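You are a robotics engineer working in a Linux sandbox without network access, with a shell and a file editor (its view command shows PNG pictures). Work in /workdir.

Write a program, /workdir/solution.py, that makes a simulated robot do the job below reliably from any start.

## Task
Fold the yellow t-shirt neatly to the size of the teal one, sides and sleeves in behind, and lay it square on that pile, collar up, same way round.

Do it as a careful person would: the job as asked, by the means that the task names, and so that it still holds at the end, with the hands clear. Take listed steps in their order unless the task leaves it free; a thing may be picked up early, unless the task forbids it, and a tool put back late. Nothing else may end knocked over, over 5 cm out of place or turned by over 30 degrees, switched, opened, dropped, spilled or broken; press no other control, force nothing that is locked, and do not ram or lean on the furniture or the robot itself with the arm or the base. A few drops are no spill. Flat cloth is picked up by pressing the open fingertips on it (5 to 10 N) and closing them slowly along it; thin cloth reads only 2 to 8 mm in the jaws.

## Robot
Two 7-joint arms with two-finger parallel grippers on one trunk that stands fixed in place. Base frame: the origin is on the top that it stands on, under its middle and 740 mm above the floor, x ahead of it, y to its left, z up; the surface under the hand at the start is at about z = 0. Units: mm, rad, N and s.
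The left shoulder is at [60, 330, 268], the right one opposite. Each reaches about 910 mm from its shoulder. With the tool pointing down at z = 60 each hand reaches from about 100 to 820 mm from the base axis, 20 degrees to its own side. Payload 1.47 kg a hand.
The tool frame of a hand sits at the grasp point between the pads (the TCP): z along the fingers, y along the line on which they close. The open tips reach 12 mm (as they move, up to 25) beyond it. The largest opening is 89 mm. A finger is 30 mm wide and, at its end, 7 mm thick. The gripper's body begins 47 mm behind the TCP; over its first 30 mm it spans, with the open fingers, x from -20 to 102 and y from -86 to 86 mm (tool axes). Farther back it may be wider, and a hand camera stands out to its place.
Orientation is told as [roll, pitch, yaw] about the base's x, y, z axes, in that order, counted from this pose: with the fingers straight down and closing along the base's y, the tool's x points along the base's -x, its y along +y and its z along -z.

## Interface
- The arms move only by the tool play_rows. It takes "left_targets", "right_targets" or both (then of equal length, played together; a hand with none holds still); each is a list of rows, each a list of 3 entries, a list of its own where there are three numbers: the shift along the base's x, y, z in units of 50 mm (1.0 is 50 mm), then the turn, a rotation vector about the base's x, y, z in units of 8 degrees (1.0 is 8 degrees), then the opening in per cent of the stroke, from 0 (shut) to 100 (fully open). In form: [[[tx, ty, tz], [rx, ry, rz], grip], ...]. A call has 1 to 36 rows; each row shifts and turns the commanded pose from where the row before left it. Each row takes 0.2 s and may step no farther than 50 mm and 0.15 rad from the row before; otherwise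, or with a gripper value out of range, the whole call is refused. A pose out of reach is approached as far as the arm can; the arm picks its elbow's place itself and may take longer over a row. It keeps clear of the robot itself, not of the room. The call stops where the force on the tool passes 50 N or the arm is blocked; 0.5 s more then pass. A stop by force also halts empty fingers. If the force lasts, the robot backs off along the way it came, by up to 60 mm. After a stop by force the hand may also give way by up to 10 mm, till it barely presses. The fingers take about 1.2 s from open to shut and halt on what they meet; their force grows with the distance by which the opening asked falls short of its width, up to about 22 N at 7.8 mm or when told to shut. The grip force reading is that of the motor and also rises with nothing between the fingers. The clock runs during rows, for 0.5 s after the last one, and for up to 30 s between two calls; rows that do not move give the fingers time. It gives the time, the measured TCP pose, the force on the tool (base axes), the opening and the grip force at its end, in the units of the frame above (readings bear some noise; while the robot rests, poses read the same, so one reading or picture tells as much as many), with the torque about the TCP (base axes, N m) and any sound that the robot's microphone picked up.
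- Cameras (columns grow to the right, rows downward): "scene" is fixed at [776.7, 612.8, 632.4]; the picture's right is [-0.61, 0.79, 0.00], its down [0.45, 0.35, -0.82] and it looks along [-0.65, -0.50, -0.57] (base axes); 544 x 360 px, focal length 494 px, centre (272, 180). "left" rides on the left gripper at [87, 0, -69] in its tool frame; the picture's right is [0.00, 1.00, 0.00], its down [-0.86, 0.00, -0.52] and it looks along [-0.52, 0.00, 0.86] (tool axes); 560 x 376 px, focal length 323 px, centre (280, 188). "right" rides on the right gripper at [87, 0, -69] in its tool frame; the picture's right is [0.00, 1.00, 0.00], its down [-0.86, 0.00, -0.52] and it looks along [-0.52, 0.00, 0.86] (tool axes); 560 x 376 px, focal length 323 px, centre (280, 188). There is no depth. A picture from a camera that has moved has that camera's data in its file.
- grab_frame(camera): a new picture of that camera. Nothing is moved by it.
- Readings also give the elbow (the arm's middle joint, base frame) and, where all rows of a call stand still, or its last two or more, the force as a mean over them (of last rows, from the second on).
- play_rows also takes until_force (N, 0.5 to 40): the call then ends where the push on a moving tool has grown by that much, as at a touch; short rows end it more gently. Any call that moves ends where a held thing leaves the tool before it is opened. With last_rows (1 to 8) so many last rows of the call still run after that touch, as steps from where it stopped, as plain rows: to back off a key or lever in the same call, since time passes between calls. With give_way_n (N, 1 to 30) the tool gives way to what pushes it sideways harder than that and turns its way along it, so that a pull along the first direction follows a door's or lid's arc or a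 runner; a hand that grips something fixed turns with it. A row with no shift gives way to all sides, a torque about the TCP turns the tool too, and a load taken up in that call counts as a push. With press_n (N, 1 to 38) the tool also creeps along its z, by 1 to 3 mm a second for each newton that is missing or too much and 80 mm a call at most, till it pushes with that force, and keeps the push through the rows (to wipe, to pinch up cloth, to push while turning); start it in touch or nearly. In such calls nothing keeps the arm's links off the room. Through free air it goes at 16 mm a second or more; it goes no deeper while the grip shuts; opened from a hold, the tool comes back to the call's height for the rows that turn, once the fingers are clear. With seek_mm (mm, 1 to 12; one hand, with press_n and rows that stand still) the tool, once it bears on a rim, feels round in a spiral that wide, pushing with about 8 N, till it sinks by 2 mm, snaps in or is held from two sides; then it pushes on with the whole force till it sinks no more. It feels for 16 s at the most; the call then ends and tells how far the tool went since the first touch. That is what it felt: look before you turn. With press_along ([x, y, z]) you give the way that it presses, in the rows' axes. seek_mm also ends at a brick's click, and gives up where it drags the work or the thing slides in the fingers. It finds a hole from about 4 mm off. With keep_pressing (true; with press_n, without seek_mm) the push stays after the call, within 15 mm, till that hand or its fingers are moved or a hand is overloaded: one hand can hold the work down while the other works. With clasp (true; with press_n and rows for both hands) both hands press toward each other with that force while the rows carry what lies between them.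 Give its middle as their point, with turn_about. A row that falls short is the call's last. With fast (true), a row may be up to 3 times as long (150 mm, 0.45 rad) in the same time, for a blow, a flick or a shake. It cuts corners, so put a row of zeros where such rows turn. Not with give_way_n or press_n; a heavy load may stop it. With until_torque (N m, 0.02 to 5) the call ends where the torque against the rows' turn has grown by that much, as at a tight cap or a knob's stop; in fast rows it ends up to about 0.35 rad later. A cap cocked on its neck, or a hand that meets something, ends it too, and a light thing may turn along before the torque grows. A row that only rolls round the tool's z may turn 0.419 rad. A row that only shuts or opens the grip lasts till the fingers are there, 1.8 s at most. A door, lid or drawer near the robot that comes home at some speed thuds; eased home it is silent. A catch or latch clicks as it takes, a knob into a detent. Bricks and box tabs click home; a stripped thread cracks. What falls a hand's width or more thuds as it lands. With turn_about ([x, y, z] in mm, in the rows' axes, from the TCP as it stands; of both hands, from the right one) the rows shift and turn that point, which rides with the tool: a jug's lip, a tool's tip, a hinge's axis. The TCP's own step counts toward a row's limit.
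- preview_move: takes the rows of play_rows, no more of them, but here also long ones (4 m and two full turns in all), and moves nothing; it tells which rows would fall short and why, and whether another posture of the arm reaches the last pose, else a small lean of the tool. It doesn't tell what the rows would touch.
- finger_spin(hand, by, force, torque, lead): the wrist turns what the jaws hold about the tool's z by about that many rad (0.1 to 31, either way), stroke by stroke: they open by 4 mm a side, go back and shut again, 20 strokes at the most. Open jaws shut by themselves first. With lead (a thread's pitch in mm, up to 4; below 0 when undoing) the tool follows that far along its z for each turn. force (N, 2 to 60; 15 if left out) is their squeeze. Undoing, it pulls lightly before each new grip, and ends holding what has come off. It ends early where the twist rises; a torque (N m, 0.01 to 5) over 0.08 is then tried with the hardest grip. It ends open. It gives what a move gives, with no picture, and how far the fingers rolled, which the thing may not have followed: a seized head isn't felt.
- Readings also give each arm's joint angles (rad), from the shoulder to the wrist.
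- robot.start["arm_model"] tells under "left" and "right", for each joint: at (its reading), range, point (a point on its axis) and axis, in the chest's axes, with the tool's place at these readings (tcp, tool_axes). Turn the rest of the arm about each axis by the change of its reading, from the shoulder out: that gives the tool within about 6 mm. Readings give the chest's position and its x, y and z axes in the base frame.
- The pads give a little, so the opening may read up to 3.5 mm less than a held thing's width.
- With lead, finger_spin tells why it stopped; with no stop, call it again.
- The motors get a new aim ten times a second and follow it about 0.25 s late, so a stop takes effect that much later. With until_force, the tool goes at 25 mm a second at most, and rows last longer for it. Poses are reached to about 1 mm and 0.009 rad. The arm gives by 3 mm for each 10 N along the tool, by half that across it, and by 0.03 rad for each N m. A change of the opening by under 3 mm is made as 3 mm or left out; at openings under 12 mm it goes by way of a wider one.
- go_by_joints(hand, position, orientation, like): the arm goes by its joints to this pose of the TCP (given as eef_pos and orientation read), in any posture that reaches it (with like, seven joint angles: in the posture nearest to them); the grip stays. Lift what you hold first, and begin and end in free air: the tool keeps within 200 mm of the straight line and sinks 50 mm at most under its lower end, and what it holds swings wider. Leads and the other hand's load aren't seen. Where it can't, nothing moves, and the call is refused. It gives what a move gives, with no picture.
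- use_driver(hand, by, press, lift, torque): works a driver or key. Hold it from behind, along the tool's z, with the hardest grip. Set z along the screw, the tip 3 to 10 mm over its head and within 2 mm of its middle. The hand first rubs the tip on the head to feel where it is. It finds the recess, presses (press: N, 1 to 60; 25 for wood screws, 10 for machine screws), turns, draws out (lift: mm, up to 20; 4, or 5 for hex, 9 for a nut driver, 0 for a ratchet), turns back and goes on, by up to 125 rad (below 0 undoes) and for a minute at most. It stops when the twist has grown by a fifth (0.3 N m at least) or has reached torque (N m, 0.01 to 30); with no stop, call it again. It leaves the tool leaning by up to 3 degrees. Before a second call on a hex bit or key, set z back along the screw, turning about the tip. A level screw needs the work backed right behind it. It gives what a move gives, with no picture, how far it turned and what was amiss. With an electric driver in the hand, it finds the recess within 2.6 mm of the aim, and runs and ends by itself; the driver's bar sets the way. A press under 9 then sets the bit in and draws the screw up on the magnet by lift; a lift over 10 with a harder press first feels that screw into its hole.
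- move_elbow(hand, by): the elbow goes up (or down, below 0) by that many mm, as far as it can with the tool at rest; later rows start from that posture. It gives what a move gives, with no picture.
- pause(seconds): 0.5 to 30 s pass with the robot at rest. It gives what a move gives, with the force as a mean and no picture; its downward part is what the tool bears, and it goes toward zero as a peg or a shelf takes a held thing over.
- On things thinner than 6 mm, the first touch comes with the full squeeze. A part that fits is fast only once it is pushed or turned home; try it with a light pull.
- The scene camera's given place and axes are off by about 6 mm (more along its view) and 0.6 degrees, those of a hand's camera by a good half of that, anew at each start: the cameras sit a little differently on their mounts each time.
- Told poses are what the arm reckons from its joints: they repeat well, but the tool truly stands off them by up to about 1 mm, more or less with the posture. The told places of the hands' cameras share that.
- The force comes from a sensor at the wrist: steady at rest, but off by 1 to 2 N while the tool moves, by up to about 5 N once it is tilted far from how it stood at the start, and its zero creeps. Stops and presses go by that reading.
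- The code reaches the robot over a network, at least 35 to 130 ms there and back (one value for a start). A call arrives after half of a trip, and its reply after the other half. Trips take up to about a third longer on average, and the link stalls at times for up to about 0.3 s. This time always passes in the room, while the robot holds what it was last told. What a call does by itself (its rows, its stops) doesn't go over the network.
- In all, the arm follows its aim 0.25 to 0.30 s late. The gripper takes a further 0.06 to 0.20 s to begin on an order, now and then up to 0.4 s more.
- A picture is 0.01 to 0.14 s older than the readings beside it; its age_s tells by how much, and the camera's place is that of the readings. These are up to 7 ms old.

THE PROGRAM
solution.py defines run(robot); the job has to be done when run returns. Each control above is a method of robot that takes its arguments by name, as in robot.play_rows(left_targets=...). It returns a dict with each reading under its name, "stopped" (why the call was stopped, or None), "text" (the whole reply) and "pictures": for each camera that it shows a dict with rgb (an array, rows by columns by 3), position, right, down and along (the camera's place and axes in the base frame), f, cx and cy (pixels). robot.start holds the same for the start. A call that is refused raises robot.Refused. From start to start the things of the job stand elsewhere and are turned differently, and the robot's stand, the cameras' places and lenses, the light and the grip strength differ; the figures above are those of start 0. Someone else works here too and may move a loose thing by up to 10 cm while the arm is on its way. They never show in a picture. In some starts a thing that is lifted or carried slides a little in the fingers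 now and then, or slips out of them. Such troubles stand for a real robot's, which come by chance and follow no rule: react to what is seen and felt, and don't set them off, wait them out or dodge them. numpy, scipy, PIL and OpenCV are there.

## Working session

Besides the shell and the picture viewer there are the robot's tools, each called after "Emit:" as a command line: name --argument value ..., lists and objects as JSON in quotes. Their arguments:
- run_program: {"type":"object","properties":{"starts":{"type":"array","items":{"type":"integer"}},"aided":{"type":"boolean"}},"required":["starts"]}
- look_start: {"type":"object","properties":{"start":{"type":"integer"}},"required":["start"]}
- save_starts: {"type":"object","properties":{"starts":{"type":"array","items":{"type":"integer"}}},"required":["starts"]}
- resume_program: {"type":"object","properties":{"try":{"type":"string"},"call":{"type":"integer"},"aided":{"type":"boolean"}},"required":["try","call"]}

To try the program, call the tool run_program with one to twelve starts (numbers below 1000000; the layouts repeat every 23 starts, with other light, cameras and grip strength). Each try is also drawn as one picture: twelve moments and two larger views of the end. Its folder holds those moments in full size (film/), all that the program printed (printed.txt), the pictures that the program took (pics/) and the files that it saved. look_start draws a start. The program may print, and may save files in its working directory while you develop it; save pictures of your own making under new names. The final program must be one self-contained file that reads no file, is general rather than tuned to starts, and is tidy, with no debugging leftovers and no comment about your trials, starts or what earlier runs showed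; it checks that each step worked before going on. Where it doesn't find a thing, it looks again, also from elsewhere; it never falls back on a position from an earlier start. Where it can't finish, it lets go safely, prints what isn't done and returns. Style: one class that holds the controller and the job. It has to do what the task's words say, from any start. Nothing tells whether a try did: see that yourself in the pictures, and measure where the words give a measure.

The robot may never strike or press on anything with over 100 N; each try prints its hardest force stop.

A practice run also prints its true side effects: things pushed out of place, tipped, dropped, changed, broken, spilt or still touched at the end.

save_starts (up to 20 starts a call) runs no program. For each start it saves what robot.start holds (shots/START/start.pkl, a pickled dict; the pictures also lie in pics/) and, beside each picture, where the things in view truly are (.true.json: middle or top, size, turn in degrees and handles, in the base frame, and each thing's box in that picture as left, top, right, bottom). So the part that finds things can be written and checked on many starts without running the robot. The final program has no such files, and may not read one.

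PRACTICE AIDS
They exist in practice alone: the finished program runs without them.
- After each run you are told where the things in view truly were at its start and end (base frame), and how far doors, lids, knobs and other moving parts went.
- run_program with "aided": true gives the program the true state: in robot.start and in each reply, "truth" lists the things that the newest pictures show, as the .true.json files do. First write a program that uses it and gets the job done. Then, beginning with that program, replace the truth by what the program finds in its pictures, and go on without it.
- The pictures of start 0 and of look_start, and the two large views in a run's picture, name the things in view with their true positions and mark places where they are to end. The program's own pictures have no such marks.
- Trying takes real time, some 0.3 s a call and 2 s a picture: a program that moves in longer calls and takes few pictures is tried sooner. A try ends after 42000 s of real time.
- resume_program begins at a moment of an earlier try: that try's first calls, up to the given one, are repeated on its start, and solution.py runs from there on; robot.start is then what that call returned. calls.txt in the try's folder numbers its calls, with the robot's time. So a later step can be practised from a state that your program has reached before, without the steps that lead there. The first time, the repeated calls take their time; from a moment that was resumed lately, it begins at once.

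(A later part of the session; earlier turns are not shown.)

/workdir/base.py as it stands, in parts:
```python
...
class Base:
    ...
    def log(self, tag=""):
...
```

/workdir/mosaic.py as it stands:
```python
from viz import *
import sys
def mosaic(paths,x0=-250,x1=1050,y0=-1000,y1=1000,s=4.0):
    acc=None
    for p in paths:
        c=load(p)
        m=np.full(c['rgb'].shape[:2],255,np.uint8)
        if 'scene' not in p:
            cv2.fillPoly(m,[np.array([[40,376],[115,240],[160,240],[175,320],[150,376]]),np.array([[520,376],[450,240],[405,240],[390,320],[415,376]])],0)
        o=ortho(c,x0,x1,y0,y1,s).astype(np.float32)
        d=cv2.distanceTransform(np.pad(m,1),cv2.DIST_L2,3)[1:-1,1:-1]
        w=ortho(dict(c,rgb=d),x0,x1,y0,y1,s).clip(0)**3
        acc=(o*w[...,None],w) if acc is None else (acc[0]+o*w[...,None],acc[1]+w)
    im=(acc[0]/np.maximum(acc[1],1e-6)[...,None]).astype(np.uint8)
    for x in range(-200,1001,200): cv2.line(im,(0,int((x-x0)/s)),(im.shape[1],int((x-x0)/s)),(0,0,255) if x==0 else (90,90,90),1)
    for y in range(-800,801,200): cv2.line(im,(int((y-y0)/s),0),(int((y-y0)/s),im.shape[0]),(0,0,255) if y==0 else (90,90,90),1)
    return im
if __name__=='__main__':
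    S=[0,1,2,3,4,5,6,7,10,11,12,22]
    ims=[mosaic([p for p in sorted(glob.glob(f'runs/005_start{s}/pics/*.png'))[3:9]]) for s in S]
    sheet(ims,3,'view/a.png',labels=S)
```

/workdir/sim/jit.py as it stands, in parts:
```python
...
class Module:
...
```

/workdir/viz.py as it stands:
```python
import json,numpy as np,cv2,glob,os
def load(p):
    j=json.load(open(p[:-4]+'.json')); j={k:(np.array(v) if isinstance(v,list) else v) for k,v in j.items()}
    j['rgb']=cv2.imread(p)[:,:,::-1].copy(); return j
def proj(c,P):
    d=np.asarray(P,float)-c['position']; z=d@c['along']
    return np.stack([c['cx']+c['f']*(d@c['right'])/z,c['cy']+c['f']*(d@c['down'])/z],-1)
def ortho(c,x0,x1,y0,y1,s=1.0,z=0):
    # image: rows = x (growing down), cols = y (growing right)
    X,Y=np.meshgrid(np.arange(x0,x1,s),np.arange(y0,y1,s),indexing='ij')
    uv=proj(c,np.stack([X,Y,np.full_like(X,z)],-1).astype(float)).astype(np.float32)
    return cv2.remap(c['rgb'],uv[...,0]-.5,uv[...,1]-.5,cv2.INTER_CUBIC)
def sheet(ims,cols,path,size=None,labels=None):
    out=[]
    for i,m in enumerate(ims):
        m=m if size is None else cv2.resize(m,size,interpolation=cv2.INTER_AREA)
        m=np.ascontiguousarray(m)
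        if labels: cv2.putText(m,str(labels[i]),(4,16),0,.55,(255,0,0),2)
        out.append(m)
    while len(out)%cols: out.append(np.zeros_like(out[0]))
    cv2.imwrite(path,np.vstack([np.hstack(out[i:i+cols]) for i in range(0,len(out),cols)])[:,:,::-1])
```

```bash
cd /workdir
cd sim; cat > cloth.py <<'E'
import numpy as np, cv2
from scipy.spatial import Delaunay
from jit import Module
SRC = '''
def _closest(p: v, a: v, b: v, c: v) -> v:
    ab = b - a
    ac = c - a
    ap = p - a
    d1 = dot(ab, ap)
    d2 = dot(ac, ap)
    if d1 <= 0 and d2 <= 0: return vec(1, 0, 0)
    d3 = dot(ab, p - b)
    d4 = dot(ac, p - b)
    if d3 >= 0 and d4 <= d3: return vec(0, 1, 0)
    vc = d1 * d4 - d3 * d2
    if vc <= 0 and d1 >= 0 and d3 <= 0:
        t = d1 / (d1 - d3)
        return vec(1 - t, t, 0)
    d5 = dot(ab, p - c)
    d6 = dot(ac, p - c)
    if d6 >= 0 and d5 <= d6: return vec(0, 0, 1)
    vb = d5 * d2 - d1 * d6
    if vb <= 0 and d2 >= 0 and d6 <= 0:
        t = d2 / (d2 - d6)
        return vec(1 - t, 0, t)
    va = d3 * d6 - d5 * d4
    if va <= 0 and d4 - d3 >= 0 and d5 - d6 >= 0:
        t = (d4 - d3) / (d4 - d3 + d5 - d6)
        return vec(0, 1 - t, t)
    s = 1 / (va + vb + vc + 1e-12)
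    return vec(va * s, vb * s, vc * s)

def _hash(a: i, b: i, c: i) -> i:
    return (a * 73856093 ^ b * 19349663 ^ c * 83492791) & 8191

def broad(n: i, X: V, U: V, R: V, nt: i, T: I, ne: i, E: I, head: I, nxt: I, CP: I, cnt: I, h: f, span: f):
    cell = 20.0
    for k in range(8192): head[k] = -1
    for k in range(n):
        p = X[k] / cell
        q = _hash(int(floor(p.x)), int(floor(p.y)), int(floor(p.z)))
        nxt[k] = head[q]
        head[q] = k
    m = 0
    for t in range(nt):
        a, b, c = T[3 * t], T[3 * t + 1], T[3 * t + 2]
        mid = (X[a] + X[b] + X[c]) / 3
        rm = (R[a] + R[b] + R[c]) / 3
        lo = (mid - 17) / cell
        hi = (mid + 17) / cell
        for x in range(int(floor(lo.x)), int(floor(hi.x)) + 1):
            for y in range(int(floor(lo.y)), int(floor(hi.y)) + 1):
                for z in range(int(floor(lo.z)), int(floor(hi.z)) + 1):
                    k = head[_hash(x, y, z)]
                    for it in range(400):
                        if k < 0: break
                        d = X[k] - mid
                        r = R[k] - rm
                        if dot(d, d) < 380 and dot(r, r) > 260:
                            w = _closest(X[k], X[a], X[b], X[c])
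                            d = X[k] - X[a] * w.x - X[b] * w.y - X[c] * w.z
                            u = U[k] - U[a]
                            lim = h + 1.5 + sqrt(dot(u, u)) * span
                            if dot(d, d) < lim * lim and m < 59000:
                                CP[2 * m] = k
                                CP[2 * m + 1] = t
                                m += 1
                        k = nxt[k]
    cnt[0] = m
    for k in range(8192): head[k] = -1
    for k in range(ne):
        p = (X[E[2 * k]] + X[E[2 * k + 1]]) / (2 * cell)
        q = _hash(int(floor(p.x)), int(floor(p.y)), int(floor(p.z)))
        nxt[k] = head[q]
        head[q] = k
    for e in range(ne):
        a, b = E[2 * e], E[2 * e + 1]
        mid = (X[a] + X[b]) / 2
        rm = (R[a] + R[b]) / 2
        lo = (mid - 13) / cell
        hi = (mid + 13) / cell
        for x in range(int(floor(lo.x)), int(floor(hi.x)) + 1):
            for y in range(int(floor(lo.y)), int(floor(hi.y)) + 1):
                for z in range(int(floor(lo.z)), int(floor(hi.z)) + 1):
                    k = head[_hash(x, y, z)]
                    for it in range(900):
                        if k <= e: break
                        c, g = E[2 * k], E[2 * k + 1]
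                        d = (X[c] + X[g]) / 2 - mid
                        r = (R[c] + R[g]) / 2 - rm
                        if dot(d, d) < 190 and dot(r, r) > 330:
                            w = _segs(X[a], X[b], X[c], X[g])
                            if w.x > -0.1 and w.x < 1.1 and w.y > -0.1 and w.y < 1.1:
                                d = X[a] + (X[b] - X[a]) * w.x - X[c] - (X[g] - X[c]) * w.y
                                u = U[c] - U[a]
                                lim = h + 0.5 + sqrt(dot(u, u)) * span
                                if dot(d, d) < lim * lim and m < 59000:
                                    CP[2 * m] = e
                                    CP[2 * m + 1] = k
                                    m += 1
                        k = nxt[k]
    cnt[1] = m

def _segs(a: v, b: v, c: v, g: v) -> v:
    u = b - a
    w = g - c
    r = a - c
    A = dot(u, u)
    B = dot(u, w)
    D = dot(w, w)
    den = A * D - B * B
    if den < 0.03 * A * D: return vec(-9, -9, 0)
    return vec((B * dot(w, r) - D * dot(u, r)) / den, (A * dot(w, r) - B * dot(u, r)) / den, 0)

def _box(p: v, O: F, o: i) -> v:
    x = (p.x - O[o]) * O[o + 2] + (p.y - O[o + 1]) * O[o + 3]
    y = (p.y - O[o + 1]) * O[o + 2] - (p.x - O[o]) * O[o + 3]
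    r = O[o + 8]
    z = p.z - O[o + 6]
    qx = abs(x) - O[o + 4] + r
    qy = abs(y) - O[o + 5] + r
    qz = abs(z) - O[o + 7] + r
    ax, ay, az = max(qx, 0.0), max(qy, 0.0), max(qz, 0.0)
    d = sqrt(ax * ax + ay * ay + az * az)
    if d < 1e-6:
        d = max(qx, max(qy, qz))
        ax, ay, az = (1.0 if d == qx else 0.0), (1.0 if d == qy else 0.0), (1.0 if d == qz else 0.0)
    else:
        ax, ay, az = ax / d, ay / d, az / d
    ax = ax if x > 0 else -ax
    ay = ay if y > 0 else -ay
    return vec(ax * O[o + 2] - ay * O[o + 3], ax * O[o + 3] + ay * O[o + 2], az if z > 0 else -az, d - r)

def advance(n: i, X: V, U: V, Q: V, W: F, G: V, A: V, nt: i, T: I, ne: i, E: I, L0: F, nb: i, Bi: I, Bk: V,
            CP: I, cnt: I, CI: I, CW: V, CN: V, no: i, O: F, P: F, steps: i):
    dt, h, kb, damp, mu = P[0], P[1], P[2], P[3], P[4]
    for blk in range(steps // 4):
        m = 0
        for j in range(cnt[1]):
            k, t = CP[2 * j], CP[2 * j + 1]
            hh = h
            if j < cnt[0]:
                a, b, c = T[3 * t], T[3 * t + 1], T[3 * t + 2]
                w = _closest(X[k], X[a], X[b], X[c])
                w = vec(1, -w.x, -w.y, -w.z)
            else:
                a, b, c = E[2 * k + 1], E[2 * t], E[2 * t + 1]
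                k = E[2 * k]
                w = _segs(X[k], X[a], X[b], X[c])
                if w.x < 0.05 or w.x > 0.95 or w.y < 0.05 or w.y > 0.95: continue
                w = vec(1 - w.x, w.x, w.y - 1, -w.y)
                hh = 0.8 * h
            d = X[k] * w.x + X[a] * w.y + X[b] * w.z + X[c] * w.w
            l = sqrt(dot(d, d))
            if l < 1e-4: continue
            d = d / l
            if l + 4 * dt * min(0.0, dot(d, U[k] * w.x + U[a] * w.y + U[b] * w.z + U[c] * w.w)) > hh + 0.3: continue
            s = W[k] * w.x * w.x + W[a] * w.y * w.y + W[b] * w.z * w.z + W[c] * w.w * w.w
            if s < 0.1: continue
            CI[4 * m], CI[4 * m + 1], CI[4 * m + 2], CI[4 * m + 3] = k, a, b, c
            CW[m] = w
            CN[2 * m] = d
            CN[2 * m + 1] = vec(1 / s, min(hh, l + 0.15), 0)
            m += 1
        cnt[2] = m
        for sub in range(4):
            for j in range(nb):
                a, b, c, k = Bi[4 * j], Bi[4 * j + 1], Bi[4 * j + 2], Bi[4 * j + 3]
                w = Bk[j]
                d = ((X[a] + U[a] * P[5]) * w.x + (X[b] + U[b] * P[5]) * w.y + (X[c] + U[c] * P[5]) * w.z + (X[k] + U[k] * P[5]) * w.w) * (kb * dt)
                U[a] -= d * w.x
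                U[b] -= d * w.y
                U[c] -= d * w.z
                U[k] -= d * w.w
            left = steps - blk * 4 - sub
            for k in range(n):
                Q[k] = X[k]
                if W[k] == 0:
                    X[k] += (G[k] - X[k]) / left
                else:
                    X[k] += (U[k] * (1 - damp * dt) + A[k] * dt) * dt
            for j in range(ne):
                e = j if sub % 2 == 0 else ne - 1 - j
                a, b = E[2 * e], E[2 * e + 1]
                s = W[a] + W[b]
                if s == 0: continue
                d = X[b] - X[a]
                l = sqrt(dot(d, d)) + 1e-9
                cc = l - L0[e]
                d = d * (cc * (P[6] if cc > 0 else P[7]) / (l * s))
                X[a] += d * W[a]
                X[b] -= d * W[b]
            for j in range(m):
                k, a, b, c = CI[4 * j], CI[4 * j + 1], CI[4 * j + 2], CI[4 * j + 3]
                w = CW[j]
                nn = CN[2 * j]
                d = X[k] * w.x + X[a] * w.y + X[b] * w.z + X[c] * w.w
                pen = CN[2 * j + 1].y - dot(d, nn)
                if pen <= 0: continue
                d = d - (Q[k] * w.x + Q[a] * w.y + Q[b] * w.z + Q[c] * w.w)
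                d = d - nn * dot(d, nn)
                l = sqrt(dot(d, d)) + 1e-12
                d = (nn * pen - d * min(1.0, mu * pen / l)) * CN[2 * j + 1].x
                X[k] += d * (w.x * W[k])
                X[a] += d * (w.y * W[a])
                X[b] += d * (w.z * W[b])
                X[c] += d * (w.w * W[c])
            for k in range(n):
                if W[k] > 0 and X[k].z < 270:
                    for o in range(no):
                        if X[k].z > O[10 * o + 6] + O[10 * o + 7] + h: continue
                        w = _box(X[k], O, 10 * o)
                        pen = h / 2 - w.w
                        if pen > 0:
                            nn = vec(w.x, w.y, w.z)
                            d = X[k] - Q[k]
                            d = d - nn * dot(d, nn)
                            l = sqrt(dot(d, d)) + 1e-12
                            X[k] += nn * min(pen, 0.6) - d * min(1.0, O[10 * o + 9] * pen / l)
                U[k] = (X[k] - Q[k]) / dt

def raster(nt: i, S: V, T: I, Wd: i, Ht: i, Z: F, ID: I, BC: F):
    for t in range(nt):
        a, b, c = S[T[3 * t]], S[T[3 * t + 1]], S[T[3 * t + 2]]
        if a.z < 15 or b.z < 15 or c.z < 15: continue
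        den = (b.x - a.x) * (c.y - a.y) - (c.x - a.x) * (b.y - a.y)
        if abs(den) < 1e-9: continue
        lo = min(a, min(b, c))
        hi = max(a, max(b, c))
        for y in range(max(0, int(lo.y - 0.5)), min(Ht, int(hi.y) + 1)):
            for x in range(max(0, int(lo.x - 0.5)), min(Wd, int(hi.x) + 1)):
                px, py = x + 0.5 - a.x, y + 0.5 - a.y
                u = (px * (c.y - a.y) - (c.x - a.x) * py) / den
                w = ((b.x - a.x) * py - px * (b.y - a.y)) / den
                if u < 0 or w < 0 or u + w > 1: continue
                z = 1 / ((1 - u - w) / a.z + u / b.z + w / c.z)
                k = y * Wd + x
                if z < Z[k]:
                    Z[k] = z
                    ID[k] = t
                    BC[2 * k] = u * z / b.z
                    BC[2 * k + 1] = w * z / c.z
'''
K = Module(SRC)
HALF = np.array([(0, 10), (25, 8), (49, 0), (55, 12), (140, 44), (248, 112), (204, 196), (160, 186), (158, 437), (0, 437)], float)
OUT = np.vstack([HALF, HALF[-2:0:-1] * [-1, 1]])


def mesh(l=12.0):
    b = np.vstack([np.linspace(p, q, max(1, round(np.linalg.norm(q - p) / l)), endpoint=False) for p, q in zip(OUT, np.roll(OUT, -1, 0))])
    poly = OUT.astype(np.float32)
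    rng = np.random.default_rng(0)
    g = [(l * (i + j % 2 / 2), j * l * .866) + rng.normal(0, .5, 2) for j in range(50) for i in range(-25, 25)]
    g = np.array([p for p in g if cv2.pointPolygonTest(poly, tuple(p), True) > .6 * l])
    P = np.vstack([b, g])
    T = Delaunay(P).simplices
    T = T[[cv2.pointPolygonTest(poly, tuple(c), True) > .5 for c in P[T].mean(1)]]
    return P, T.astype(np.int32)


class Cloth:
    def __init__(s, c=17.0, mu=0.6, h=4.0):
        s.uv, s.T = mesh(); n = s.n = len(s.uv)
        s.R = np.zeros((n, 4)); s.R[:, :2] = s.uv
        ed = {}
        for t in s.T:
            for k in range(3): ed.setdefault(tuple(sorted((t[k], t[(k + 1) % 3]))), []).append(t[(k + 2) % 3])
        keys = list(ed); np.random.default_rng(1).shuffle(keys)
        s.E = np.array(keys, np.int32); s.L0 = np.linalg.norm(s.uv[s.E[:, 0]] - s.uv[s.E[:, 1]], axis=1)
        cr = lambda a, b: abs(a[0] * b[1] - a[1] * b[0]); cot = lambda a, b: a @ b / cr(a, b)
        Bi, Bk = [], []
        for (a, b) in keys:
            if len(ed[a, b]) < 2: continue
            p, q = ed[a, b]; x0, x1, x2, x3 = s.uv[[a, b, p, q]]
            e0, e1, e2, e3, e4 = x1 - x0, x2 - x0, x3 - x0, x2 - x1, x3 - x1
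            c1, c2, c3, c4 = cot(e0, e1), cot(e0, e2), cot(-e0, e3), cot(-e0, e4)
            Bi.append((a, b, p, q)); Bk.append(np.array([c3 + c4, c1 + c2, -c1 - c3, -c2 - c4]) * np.sqrt(2 / (cr(e0, e1) + cr(e0, e2))))
        s.Bi, s.Bk = np.array(Bi, np.int32), np.array(Bk)
        area = cv2.contourArea(OUT.astype(np.float32)) / n
        s.P = np.array([1e-3, h, 9810 * c ** 3 / area, 2.5, mu, 0.002, 1.0, 0.25])
        s.X = s.R.copy(); s.U, s.Q, s.G, s.A = (np.zeros((n, 4)) for _ in range(4)); s.A[:, 2] = -9810
        s.W = np.ones(n); s.head = np.zeros(8192, np.int32); s.nxt = np.zeros(len(s.E), np.int32)
        s.CP = np.zeros(120000, np.int32); s.cnt = np.zeros(3, np.int32); s.CI = np.zeros(240000, np.int32)
        s.CW = np.zeros((60000, 4)); s.CN = np.zeros((120000, 4))
        s.O = np.array([[0, 0, 1, 0, 3000, 3000, -50, 50, 3, .5]], float)

    def step(s, steps=20):
        K.broad(s.n, s.X, s.U, s.R, len(s.T), s.T, len(s.E), s.E, s.head, s.nxt, s.CP, s.cnt, s.P[1], steps * s.P[0])
        K.advance(s.n, s.X, s.U, s.Q, s.W, s.G, s.A, len(s.T), s.T, len(s.E), s.E, s.L0, len(s.Bi), s.Bi, s.Bk,
                  s.CP, s.cnt, s.CI, s.CW, s.CN, len(s.O), s.O, s.P, steps)

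    def at(s, u, v): return int(np.argmin(np.linalg.norm(s.uv - [u, v], axis=1)))


def texture():
    im = np.zeros((450, 520, 3), np.float32); im[:] = (205, 160, 25)
    im *= 1 + cv2.GaussianBlur(np.random.default_rng(0).normal(0, .35, (450, 520)).astype(np.float32), (0, 0), 2)[..., None]
    back = im.copy()
    def pr(im):
        cv2.circle(im, (260, 140), 24, (225, 80, 35), -1)
        im[168:190, 193:328] = (45, 100, 125); im[186:206, 193:328] = (232, 218, 185)
    pr(im)
    teal = np.zeros((450, 520, 3), np.float32); teal[:] = (35, 115, 100); pr(teal)
    return np.stack([back, im, teal])
TEX = texture()


def draw(cam, X, T, size):
    d = X[:, :3] - cam['position']; z = d @ cam['along']; zz = np.where(abs(z) < 1e-6, 1e-6, z)
    S = np.zeros((len(X), 4)); S[:, 0] = cam['cx'] + cam['f'] * (d @ cam['right']) / zz; S[:, 1] = cam['cy'] + cam['f'] * (d @ cam['down']) / zz; S[:, 2] = z
    w, h = size; Z = np.full((h, w), 1e9); ID = np.full((h, w), -1, np.int32); BC = np.zeros((h, w, 2))
    K.raster(len(T), S, np.ascontiguousarray(T, np.int32), w, h, Z, ID, BC)
    return Z, ID, BC


def shade(c, cam, size):
    Z, ID, BC = draw(cam, c.X, c.T, size); m = ID >= 0
    t = c.T[ID[m]]; b = np.c_[1 - BC[m].sum(1), BC[m]]
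    X = c.X[:, :3]; fn = np.cross(X[c.T[:, 1]] - X[c.T[:, 0]], X[c.T[:, 2]] - X[c.T[:, 0]]); vn = np.zeros_like(X)
    for k in range(3): np.add.at(vn, c.T[:, k], fn)
    N = (vn[t] * b[..., None]).sum(1); N /= np.linalg.norm(N, axis=1)[:, None] + 1e-9
    front = (fn[ID[m]] * (cam['position'] - X[t[:, 0]])).sum(1) > 0
    uv = (c.uv[t] * b[..., None]).sum(1)
    col = TEX[front.astype(int), uv[:, 1].astype(int).clip(0, 449), (uv[:, 0] + 260).astype(int)]
    col = col * (.45 + .55 * abs(N @ [.25, .3, .92]))[:, None]
    zb = np.where(m, Z, 0).astype(np.float32); mb = m.astype(np.float32)
    ao = (zb - cv2.GaussianBlur(zb, (0, 0), 3) / np.maximum(cv2.GaussianBlur(mb, (0, 0), 3), 1e-3))[m]
    return Z, m, col * (1 - (ao / 9).clip(0, .5))[:, None]


if __name__ == '__main__':
    import time
    c = Cloth(); print(c.n, len(c.T))
    c.X[:, :3] = np.c_[c.uv[:, 0], c.uv[:, 1] - 200, np.full(c.n, 2.)]
    def move(g, T):
        ids = np.concatenate([i for i, _ in g]) if g else []
        c.W[:] = 1; c.W[ids] = 0; x0 = c.X.copy(); k = int(T / .02)
        for j in range(k):
            for i, d in g: c.G[i, :3] = x0[i, :3] + np.array(d) * (j + 1) / k
            c.step()
    ims = []
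    def snap():
        for cam in (dict(position=np.array([0, 0, 900.]), right=np.array([1., 0, 0]), down=np.array([0, -1., 0]), along=np.array([0, 0, -1.]), f=450, cx=200, cy=200),
                    dict(position=np.array([0, -900, 250.]), right=np.array([1., 0, 0]), down=np.array([0, 0, -1.]), along=np.array([0, 1, 0.]), f=550, cx=200, cy=200)):
            Z, m, col = shade(c, cam, (400, 400)); im = np.full((400, 400, 3), 120, np.uint8); im[m] = col.clip(0, 255); ims.append(im)
        print('z', c.X[:, 2].min().round(), c.X[:, 2].max().round(), c.cnt, 'v', abs(c.U).max().round(1), round(time.time() - t0, 1))
    near = lambda u, v: np.nonzero(np.linalg.norm(c.uv - [u, v], axis=1) < 18)[0]
    t0 = time.time()
    a = near(248, 112); move([(a, (-200, 0, 560))], 3); move([(a, (0, 0, 0))], 1); snap()
    move([(a, (0, 0, -480))], 2.5); move([], 1); snap()
    a = near(-158, 437); move([(a, (0, 0, 560))], 3); move([(a, (0, 0, 0))], 1); snap()
    b = near(248, 112); pa, pb = c.X[a, :3].mean(0), c.X[b, :3].mean(0)
    move([(a, np.array([-240, 150, 450]) - pa), (b, np.array([240, 150, 450]) - pb)], 3); move([(a, (0, 0, 0)), (b, (0, 0, 0))], 1); snap()
    move([(a, (0, 0, -120)), (b, (0, 0, -120))], 1); move([(a, (0, -340, -310)), (b, (0, -340, -310))], 2.5); move([], 1); snap()
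    ims += [ims[0] * 0] * 2
    cv2.imwrite('/workdir/view/a.png', np.vstack([np.hstack(ims[i:i + 4]) for i in (0, 4, 8)])[..., ::-1])
E
python3 cloth.py
```

```text
1233 2324
z 18.0 562.0 [5301 6039  164] v 4969.4 0.9
z 2.0 35.0 [ 6573 12446  2500] v 250.9 2.6
z 28.0 562.0 [8049 9730  290] v 6100.6 4.4
z 106.0 455.0 [7405 8442  231] v 3772.8 5.5
z 2.0 20.0 [1960 3909  813] v 199.7 6.8
```

View /workdir/view/a.png

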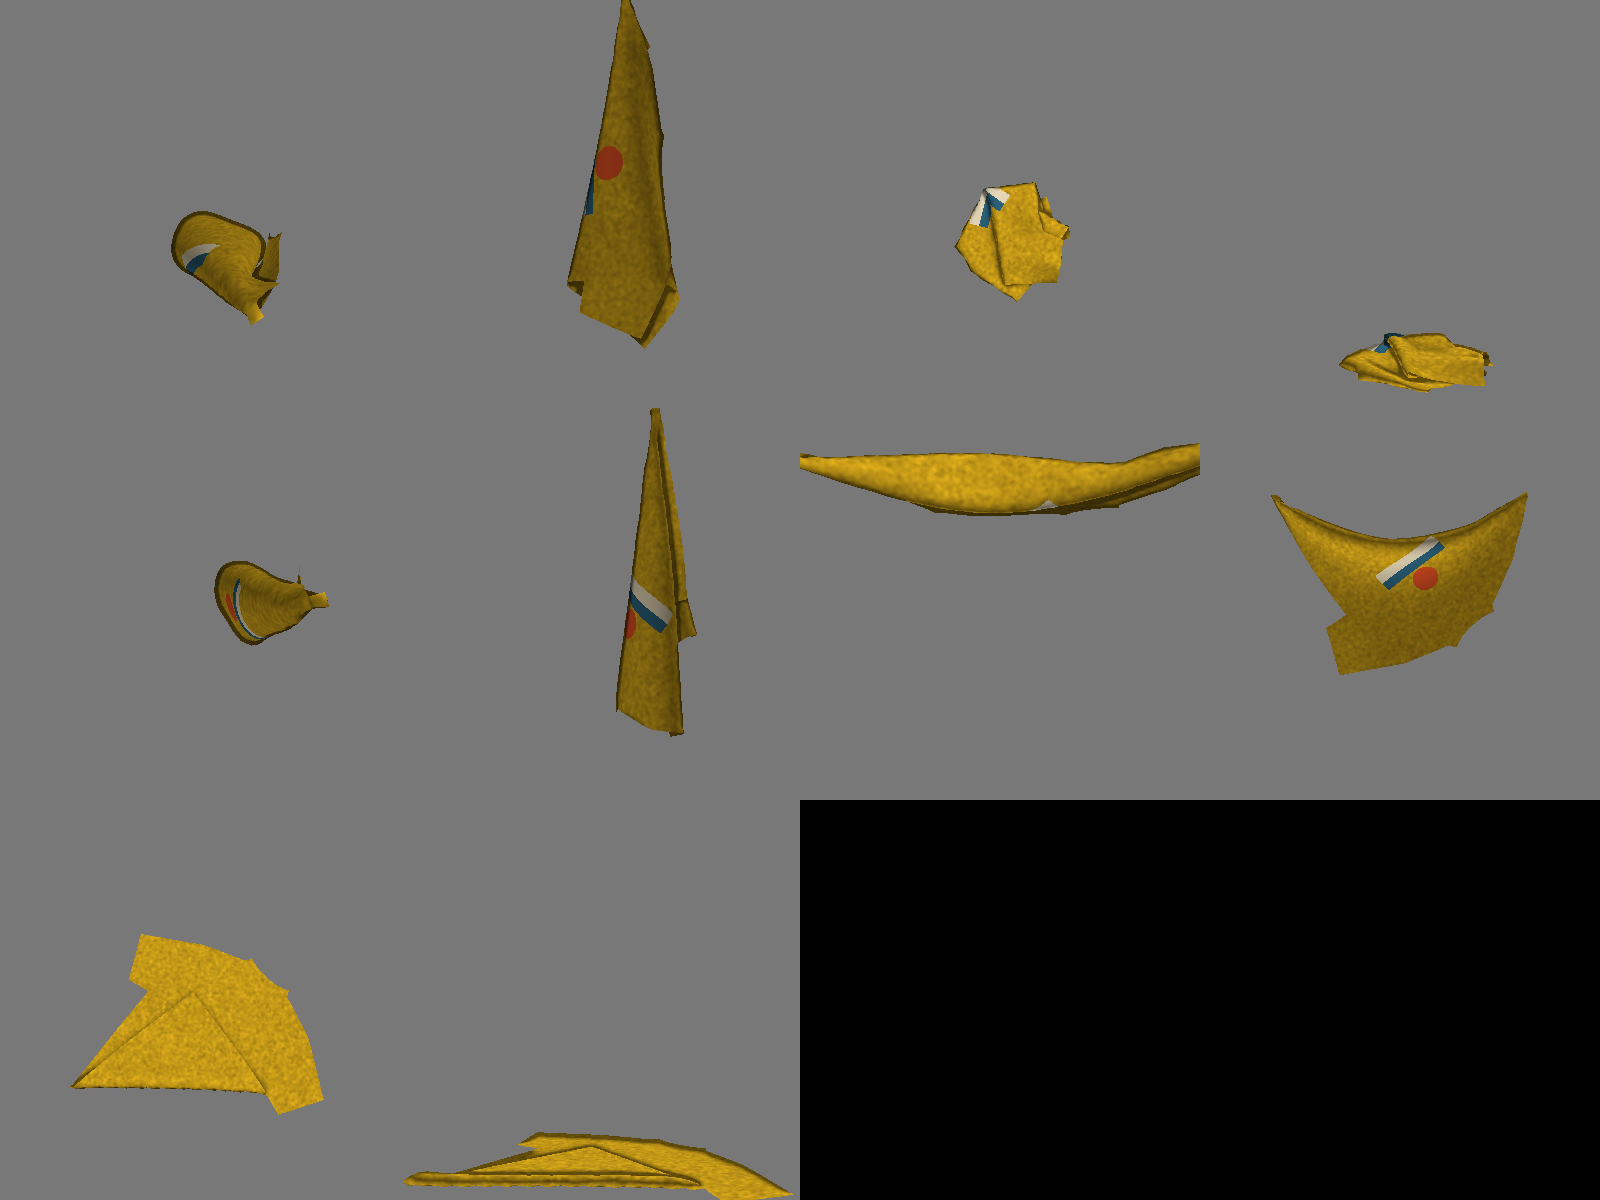

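```bash
cd /workdir/sim; sed -i 's/e = j if sub % 2 == 0 else ne - 1 - j/e = j/; s/def __init__(s, c=17.0/def __init__(s, c=21.0/' cloth.py; python3 cloth.py
cd /workdir; python3 - <<'E'
from viz import *
import mosaic
P=sorted(glob.glob('runs/007_start20/pics/*.png'))
ims=[load(p)['rgb'] for p in P[4:12]]
for m in ims:
    for u in range(0,560,40): m[-6:,u]=(255,0,255)
    for v in range(0,376,40): m[v,:6]=(255,0,255)
ims.append(load(sorted(glob.glob('runs/007_start17/pics/*.png'))[4])['rgb'])
sheet(ims,3,'view/a.png')
E
```

```text
1233 2324
z 27.0 562.0 [183 308  25] v 59.8 0.8
z 2.0 54.0 [3258 6244 1420] v 8.8 2.1
z 36.0 562.0 [379 608  57] v 464.6 3.4
z 113.0 455.0 [464 732  86] v 459.0 4.3
z 2.0 30.0 [1525 3193  718] v 6.6 5.4
```

View /workdir/view/a.png

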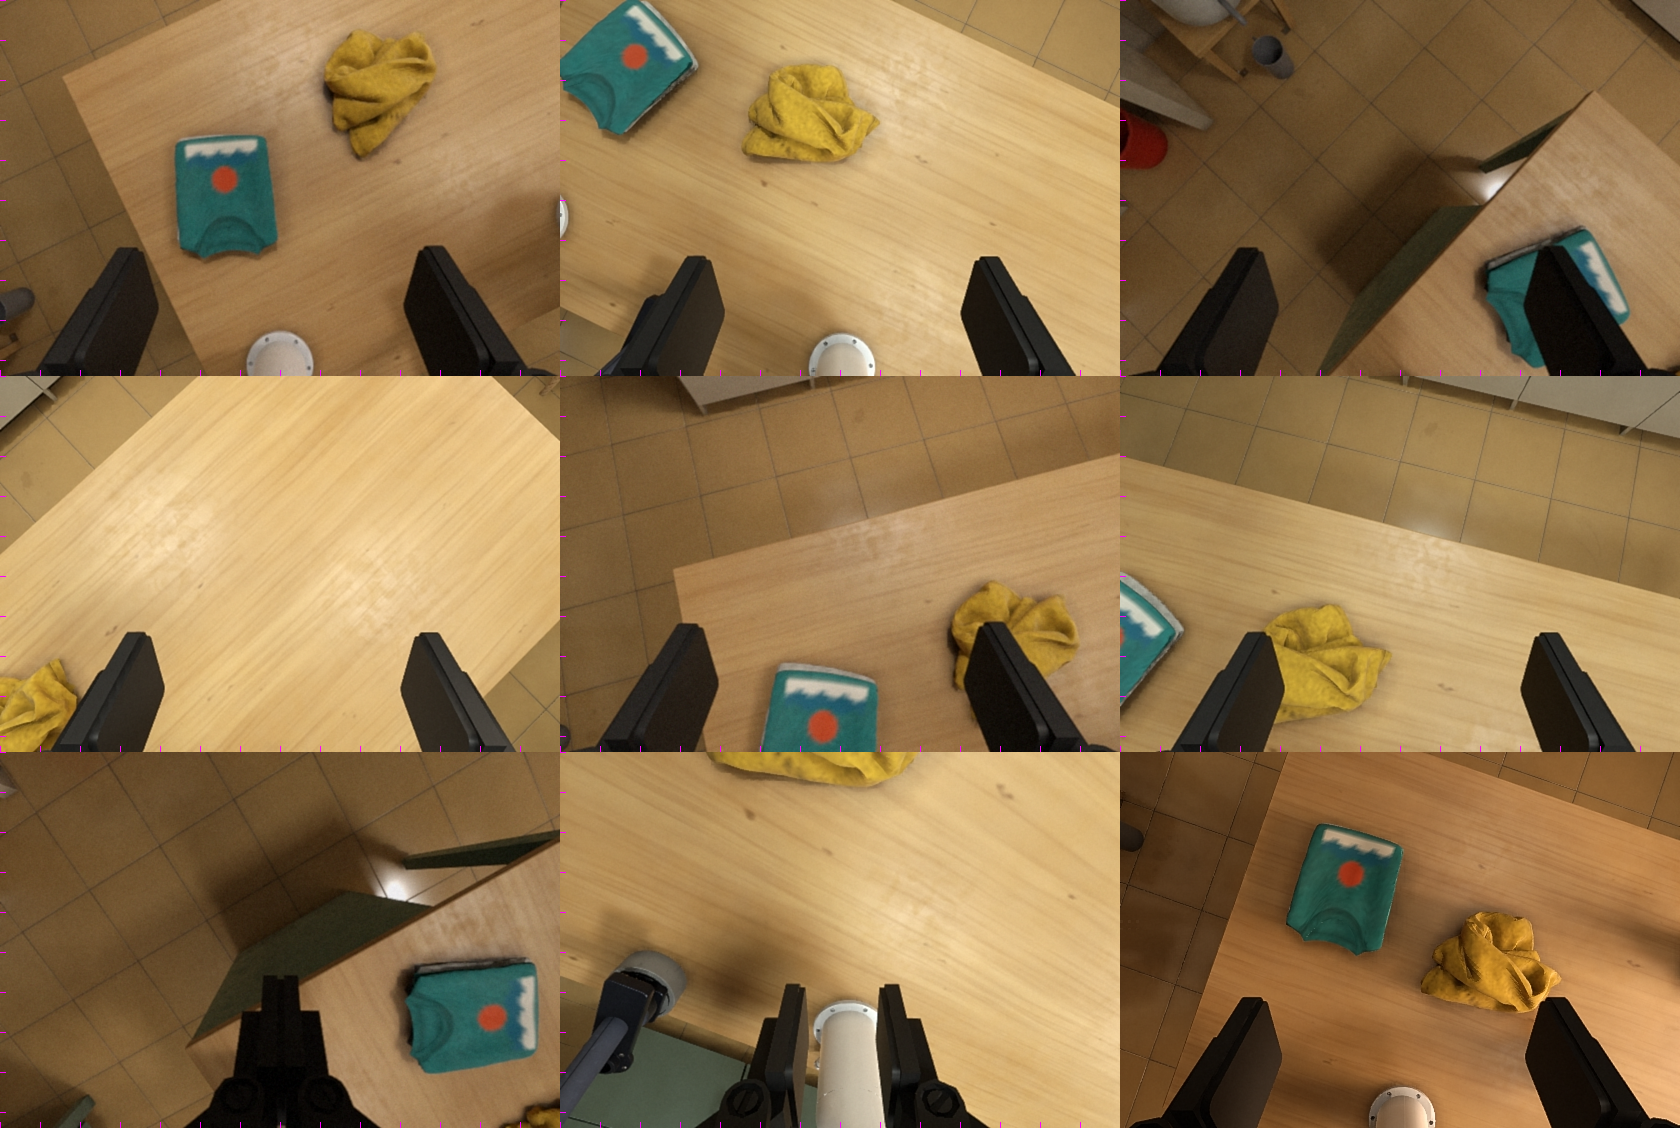

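```bash
cd /workdir; cat > t_table.py <<'E'
from viz import *
import mosaic, time
def usable(pic):
    m=np.ones(pic['rgb'].shape[:2],np.uint8)
    f=np.array([[0,376],[30,345],[105,235],[155,235],[180,310],[150,376]])
    cv2.fillPoly(m,[f,f*[-1,1]+[560,0]],0)
    return m
def table(pics):
    pts,steps=[],[]
    for p in pics:
        s=4.0
        rgb=ortho(p,-300,1100,-1100,1100,s).astype(np.float32)+4
        ok=ortho(dict(p,rgb=usable(p)*255),-300,1100,-1100,1100,s)>250
        b=cv2.GaussianBlur(rgb,(0,0),1)
        gb,rg=np.log(b[...,1]/b[...,2]),np.log(b[...,0]/b[...,1])
        wood=(gb-.7*rg<.62)&(rg>.05)
        L=cv2.GaussianBlur(cv2.medianBlur(np.log(rgb[...,0].clip(4)),5),(0,0),1)
        g=np.stack(np.gradient(L),-1)
        mag=np.linalg.norm(g,axis=-1)
        ok=cv2.erode(ok.astype(np.uint8),np.ones((9,9)))>0
        i,j=np.nonzero(ok&(mag>.02))
        n=-g[i,j]/mag[i,j,None]
        inside=np.round(np.c_[i,j]-3*n).astype(int).clip(0,np.array(L.shape)-1)
        keep=wood[inside[:,0],inside[:,1]]
        pts.append((np.c_[i,j]*s+[-300,-1100])[keep]); steps.append((n*np.minimum(mag[i,j,None]/.05,1))[keep])
    P,G=np.vstack(pts),np.vstack(steps); mag=np.linalg.norm(G,axis=1)
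    def profile(a):
        n=np.array([np.cos(a),np.sin(a)]); w=G@n; d=P@n
        k=(abs(w)>.96*mag)&(d>0)
        return np.convolve(np.bincount((d[k]/4).astype(int),w[k],500)[:500],np.ones(3),'same')
    A=np.radians(np.arange(-60,61,1.))
    a=A[np.argmax([profile(a)[75:250].max() for a in A])]
    out=[]
    for k in range(4):
        h=profile(a+k*np.pi/2)
        pk=[(i*4+2,int(h[i])) for i in range(15,400) if h[i]>60 and h[i]==h[max(i-6,0):i+7].max()]
        out.append(pk)
    return np.degrees(a),out
for d in sorted(glob.glob('runs/005_*')+glob.glob('runs/007_*'),key=lambda d:int(d.split('start')[1])):
    ps=sorted(glob.glob(d+'/pics/*.png')); ps=ps[3:9] if '005' in d else ps[4:10]
    a,o=table([load(p) for p in ps]); print(d[5:],round(a),*[x[:4] for x in o],sep=' | ')
E
time python3 t_table.py
```

```text
005_start0 | 0 | [(70, 92), (286, 61), (594, 2832), (854, 637)] | [(238, 76), (562, 280), (826, 282)] | [] | [(822, 280)]
005_start1 | 0 | [(162, 118), (262, 282), (542, 2770), (834, 633)] | [(178, 390), (466, 873)] | [] | []
005_start2 | 0 | [(178, 147), (234, 87), (726, 1258), (950, 446)] | [] | [] | [(70, 108), (414, 918)]
005_start3 | 0 | [(174, 112), (726, 1380), (954, 441)] | [(246, 106)] | [] | [(78, 80), (298, 72), (414, 859)]
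005_start4 | 0 | [(678, 301), (922, 695)] | [(150, 146), (430, 1387), (754, 284), (866, 270)] | [] | [(386, 1090), (610, 186), (702, 383), (806, 266)]
005_start5 | -46 | [(202, 196), (534, 1719), (714, 111), (810, 211)] | [(390, 77), (670, 1096)] | [(122, 117), (286, 416)] | []
005_start6 | 0 | [(146, 60), (490, 3037), (806, 440)] | [(438, 76)] | [] | [(670, 621)]
005_start7 | -45 | [(70, 140), (438, 1923), (670, 150), (770, 283)] | [(314, 86), (662, 1277)] | [(130, 68), (374, 266)] | []
007_start8 | -45 | [(150, 188), (490, 1628), (738, 337), (818, 386)] | [(334, 70), (430, 150), (714, 1068)] | [(322, 183), (662, 110)] | []
007_start9 | -45 | [(62, 227), (546, 1771), (758, 297), (854, 368)] | [(410, 409), (670, 1445)] | [(278, 106), (662, 86)] | []
005_start10 | -45 | [(82, 145), (110, 179), (150, 178), (538, 1919)] | [(730, 371), (962, 239)] | [(142, 123), (282, 678)] | []
005_start11 | 0 | [(210, 184), (270, 137), (586, 2630), (846, 575)] | [(702, 246), (962, 183)] | [] | [(666, 679), (750, 90)]
005_start12 | -45 | [(490, 1494), (690, 126), (806, 252), (918, 246)] | [(294, 184), (610, 1349)] | [(122, 66), (326, 255)] | []
007_start12 | -45 | [(486, 1366), (738, 349), (826, 441), (894, 447)] | [(302, 134), (622, 1246)] | [(334, 190), (670, 82)] | []
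007_start13 | -45 | [(110, 80), (218, 149), (538, 1778), (766, 247)] | [(334, 62), (690, 243), (966, 804)] | [(138, 76), (274, 422), (642, 172)] | [(670, 95)]
007_start14 | 1 | [(326, 161), (690, 2122), (874, 255), (1002, 747)] | [(862, 427)] | [] | [(782, 422), (878, 68)]
007_start15 | -45 | [(146, 220), (198, 65), (490, 1943), (738, 352)] | [(730, 263), (962, 837)] | [(326, 415), (662, 164)] | []
007_start16 | -45 | [(198, 390), (538, 1777), (758, 308), (846, 395)] | [(302, 65), (554, 65), (874, 1155)] | [(142, 106), (282, 340), (650, 125)] | []
007_start17 | -45 | [(490, 1747), (738, 325), (818, 351), (890, 324)] | [(430, 359), (718, 1110)] | [(170, 149), (326, 214), (662, 126)] | []
007_start18 | 0 | [(402, 211), (742, 2177), (886, 208), (1022, 596)] | [(126, 140), (474, 675)] | [(78, 93)] | []
007_start19 | -1 | [(142, 73), (226, 166), (738, 1714), (882, 219)] | [(138, 297), (482, 662)] | [] | []
007_start20 | 0 | [(254, 61), (290, 106), (738, 1863), (886, 183)] | [(174, 113), (470, 741)] | [(82, 98)] | []
007_start21 | -45 | [(178, 152), (542, 1695), (758, 258), (846, 370)] | [(410, 283), (670, 1298)] | [(642, 71)] | []
005_start22 | 0 | [(162, 178), (382, 153), (494, 2755), (814, 609)] | [(178, 315), (518, 702)] | [] | []
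real	0m4.675s
user	0m4.118s
sys	0m0.840s
```

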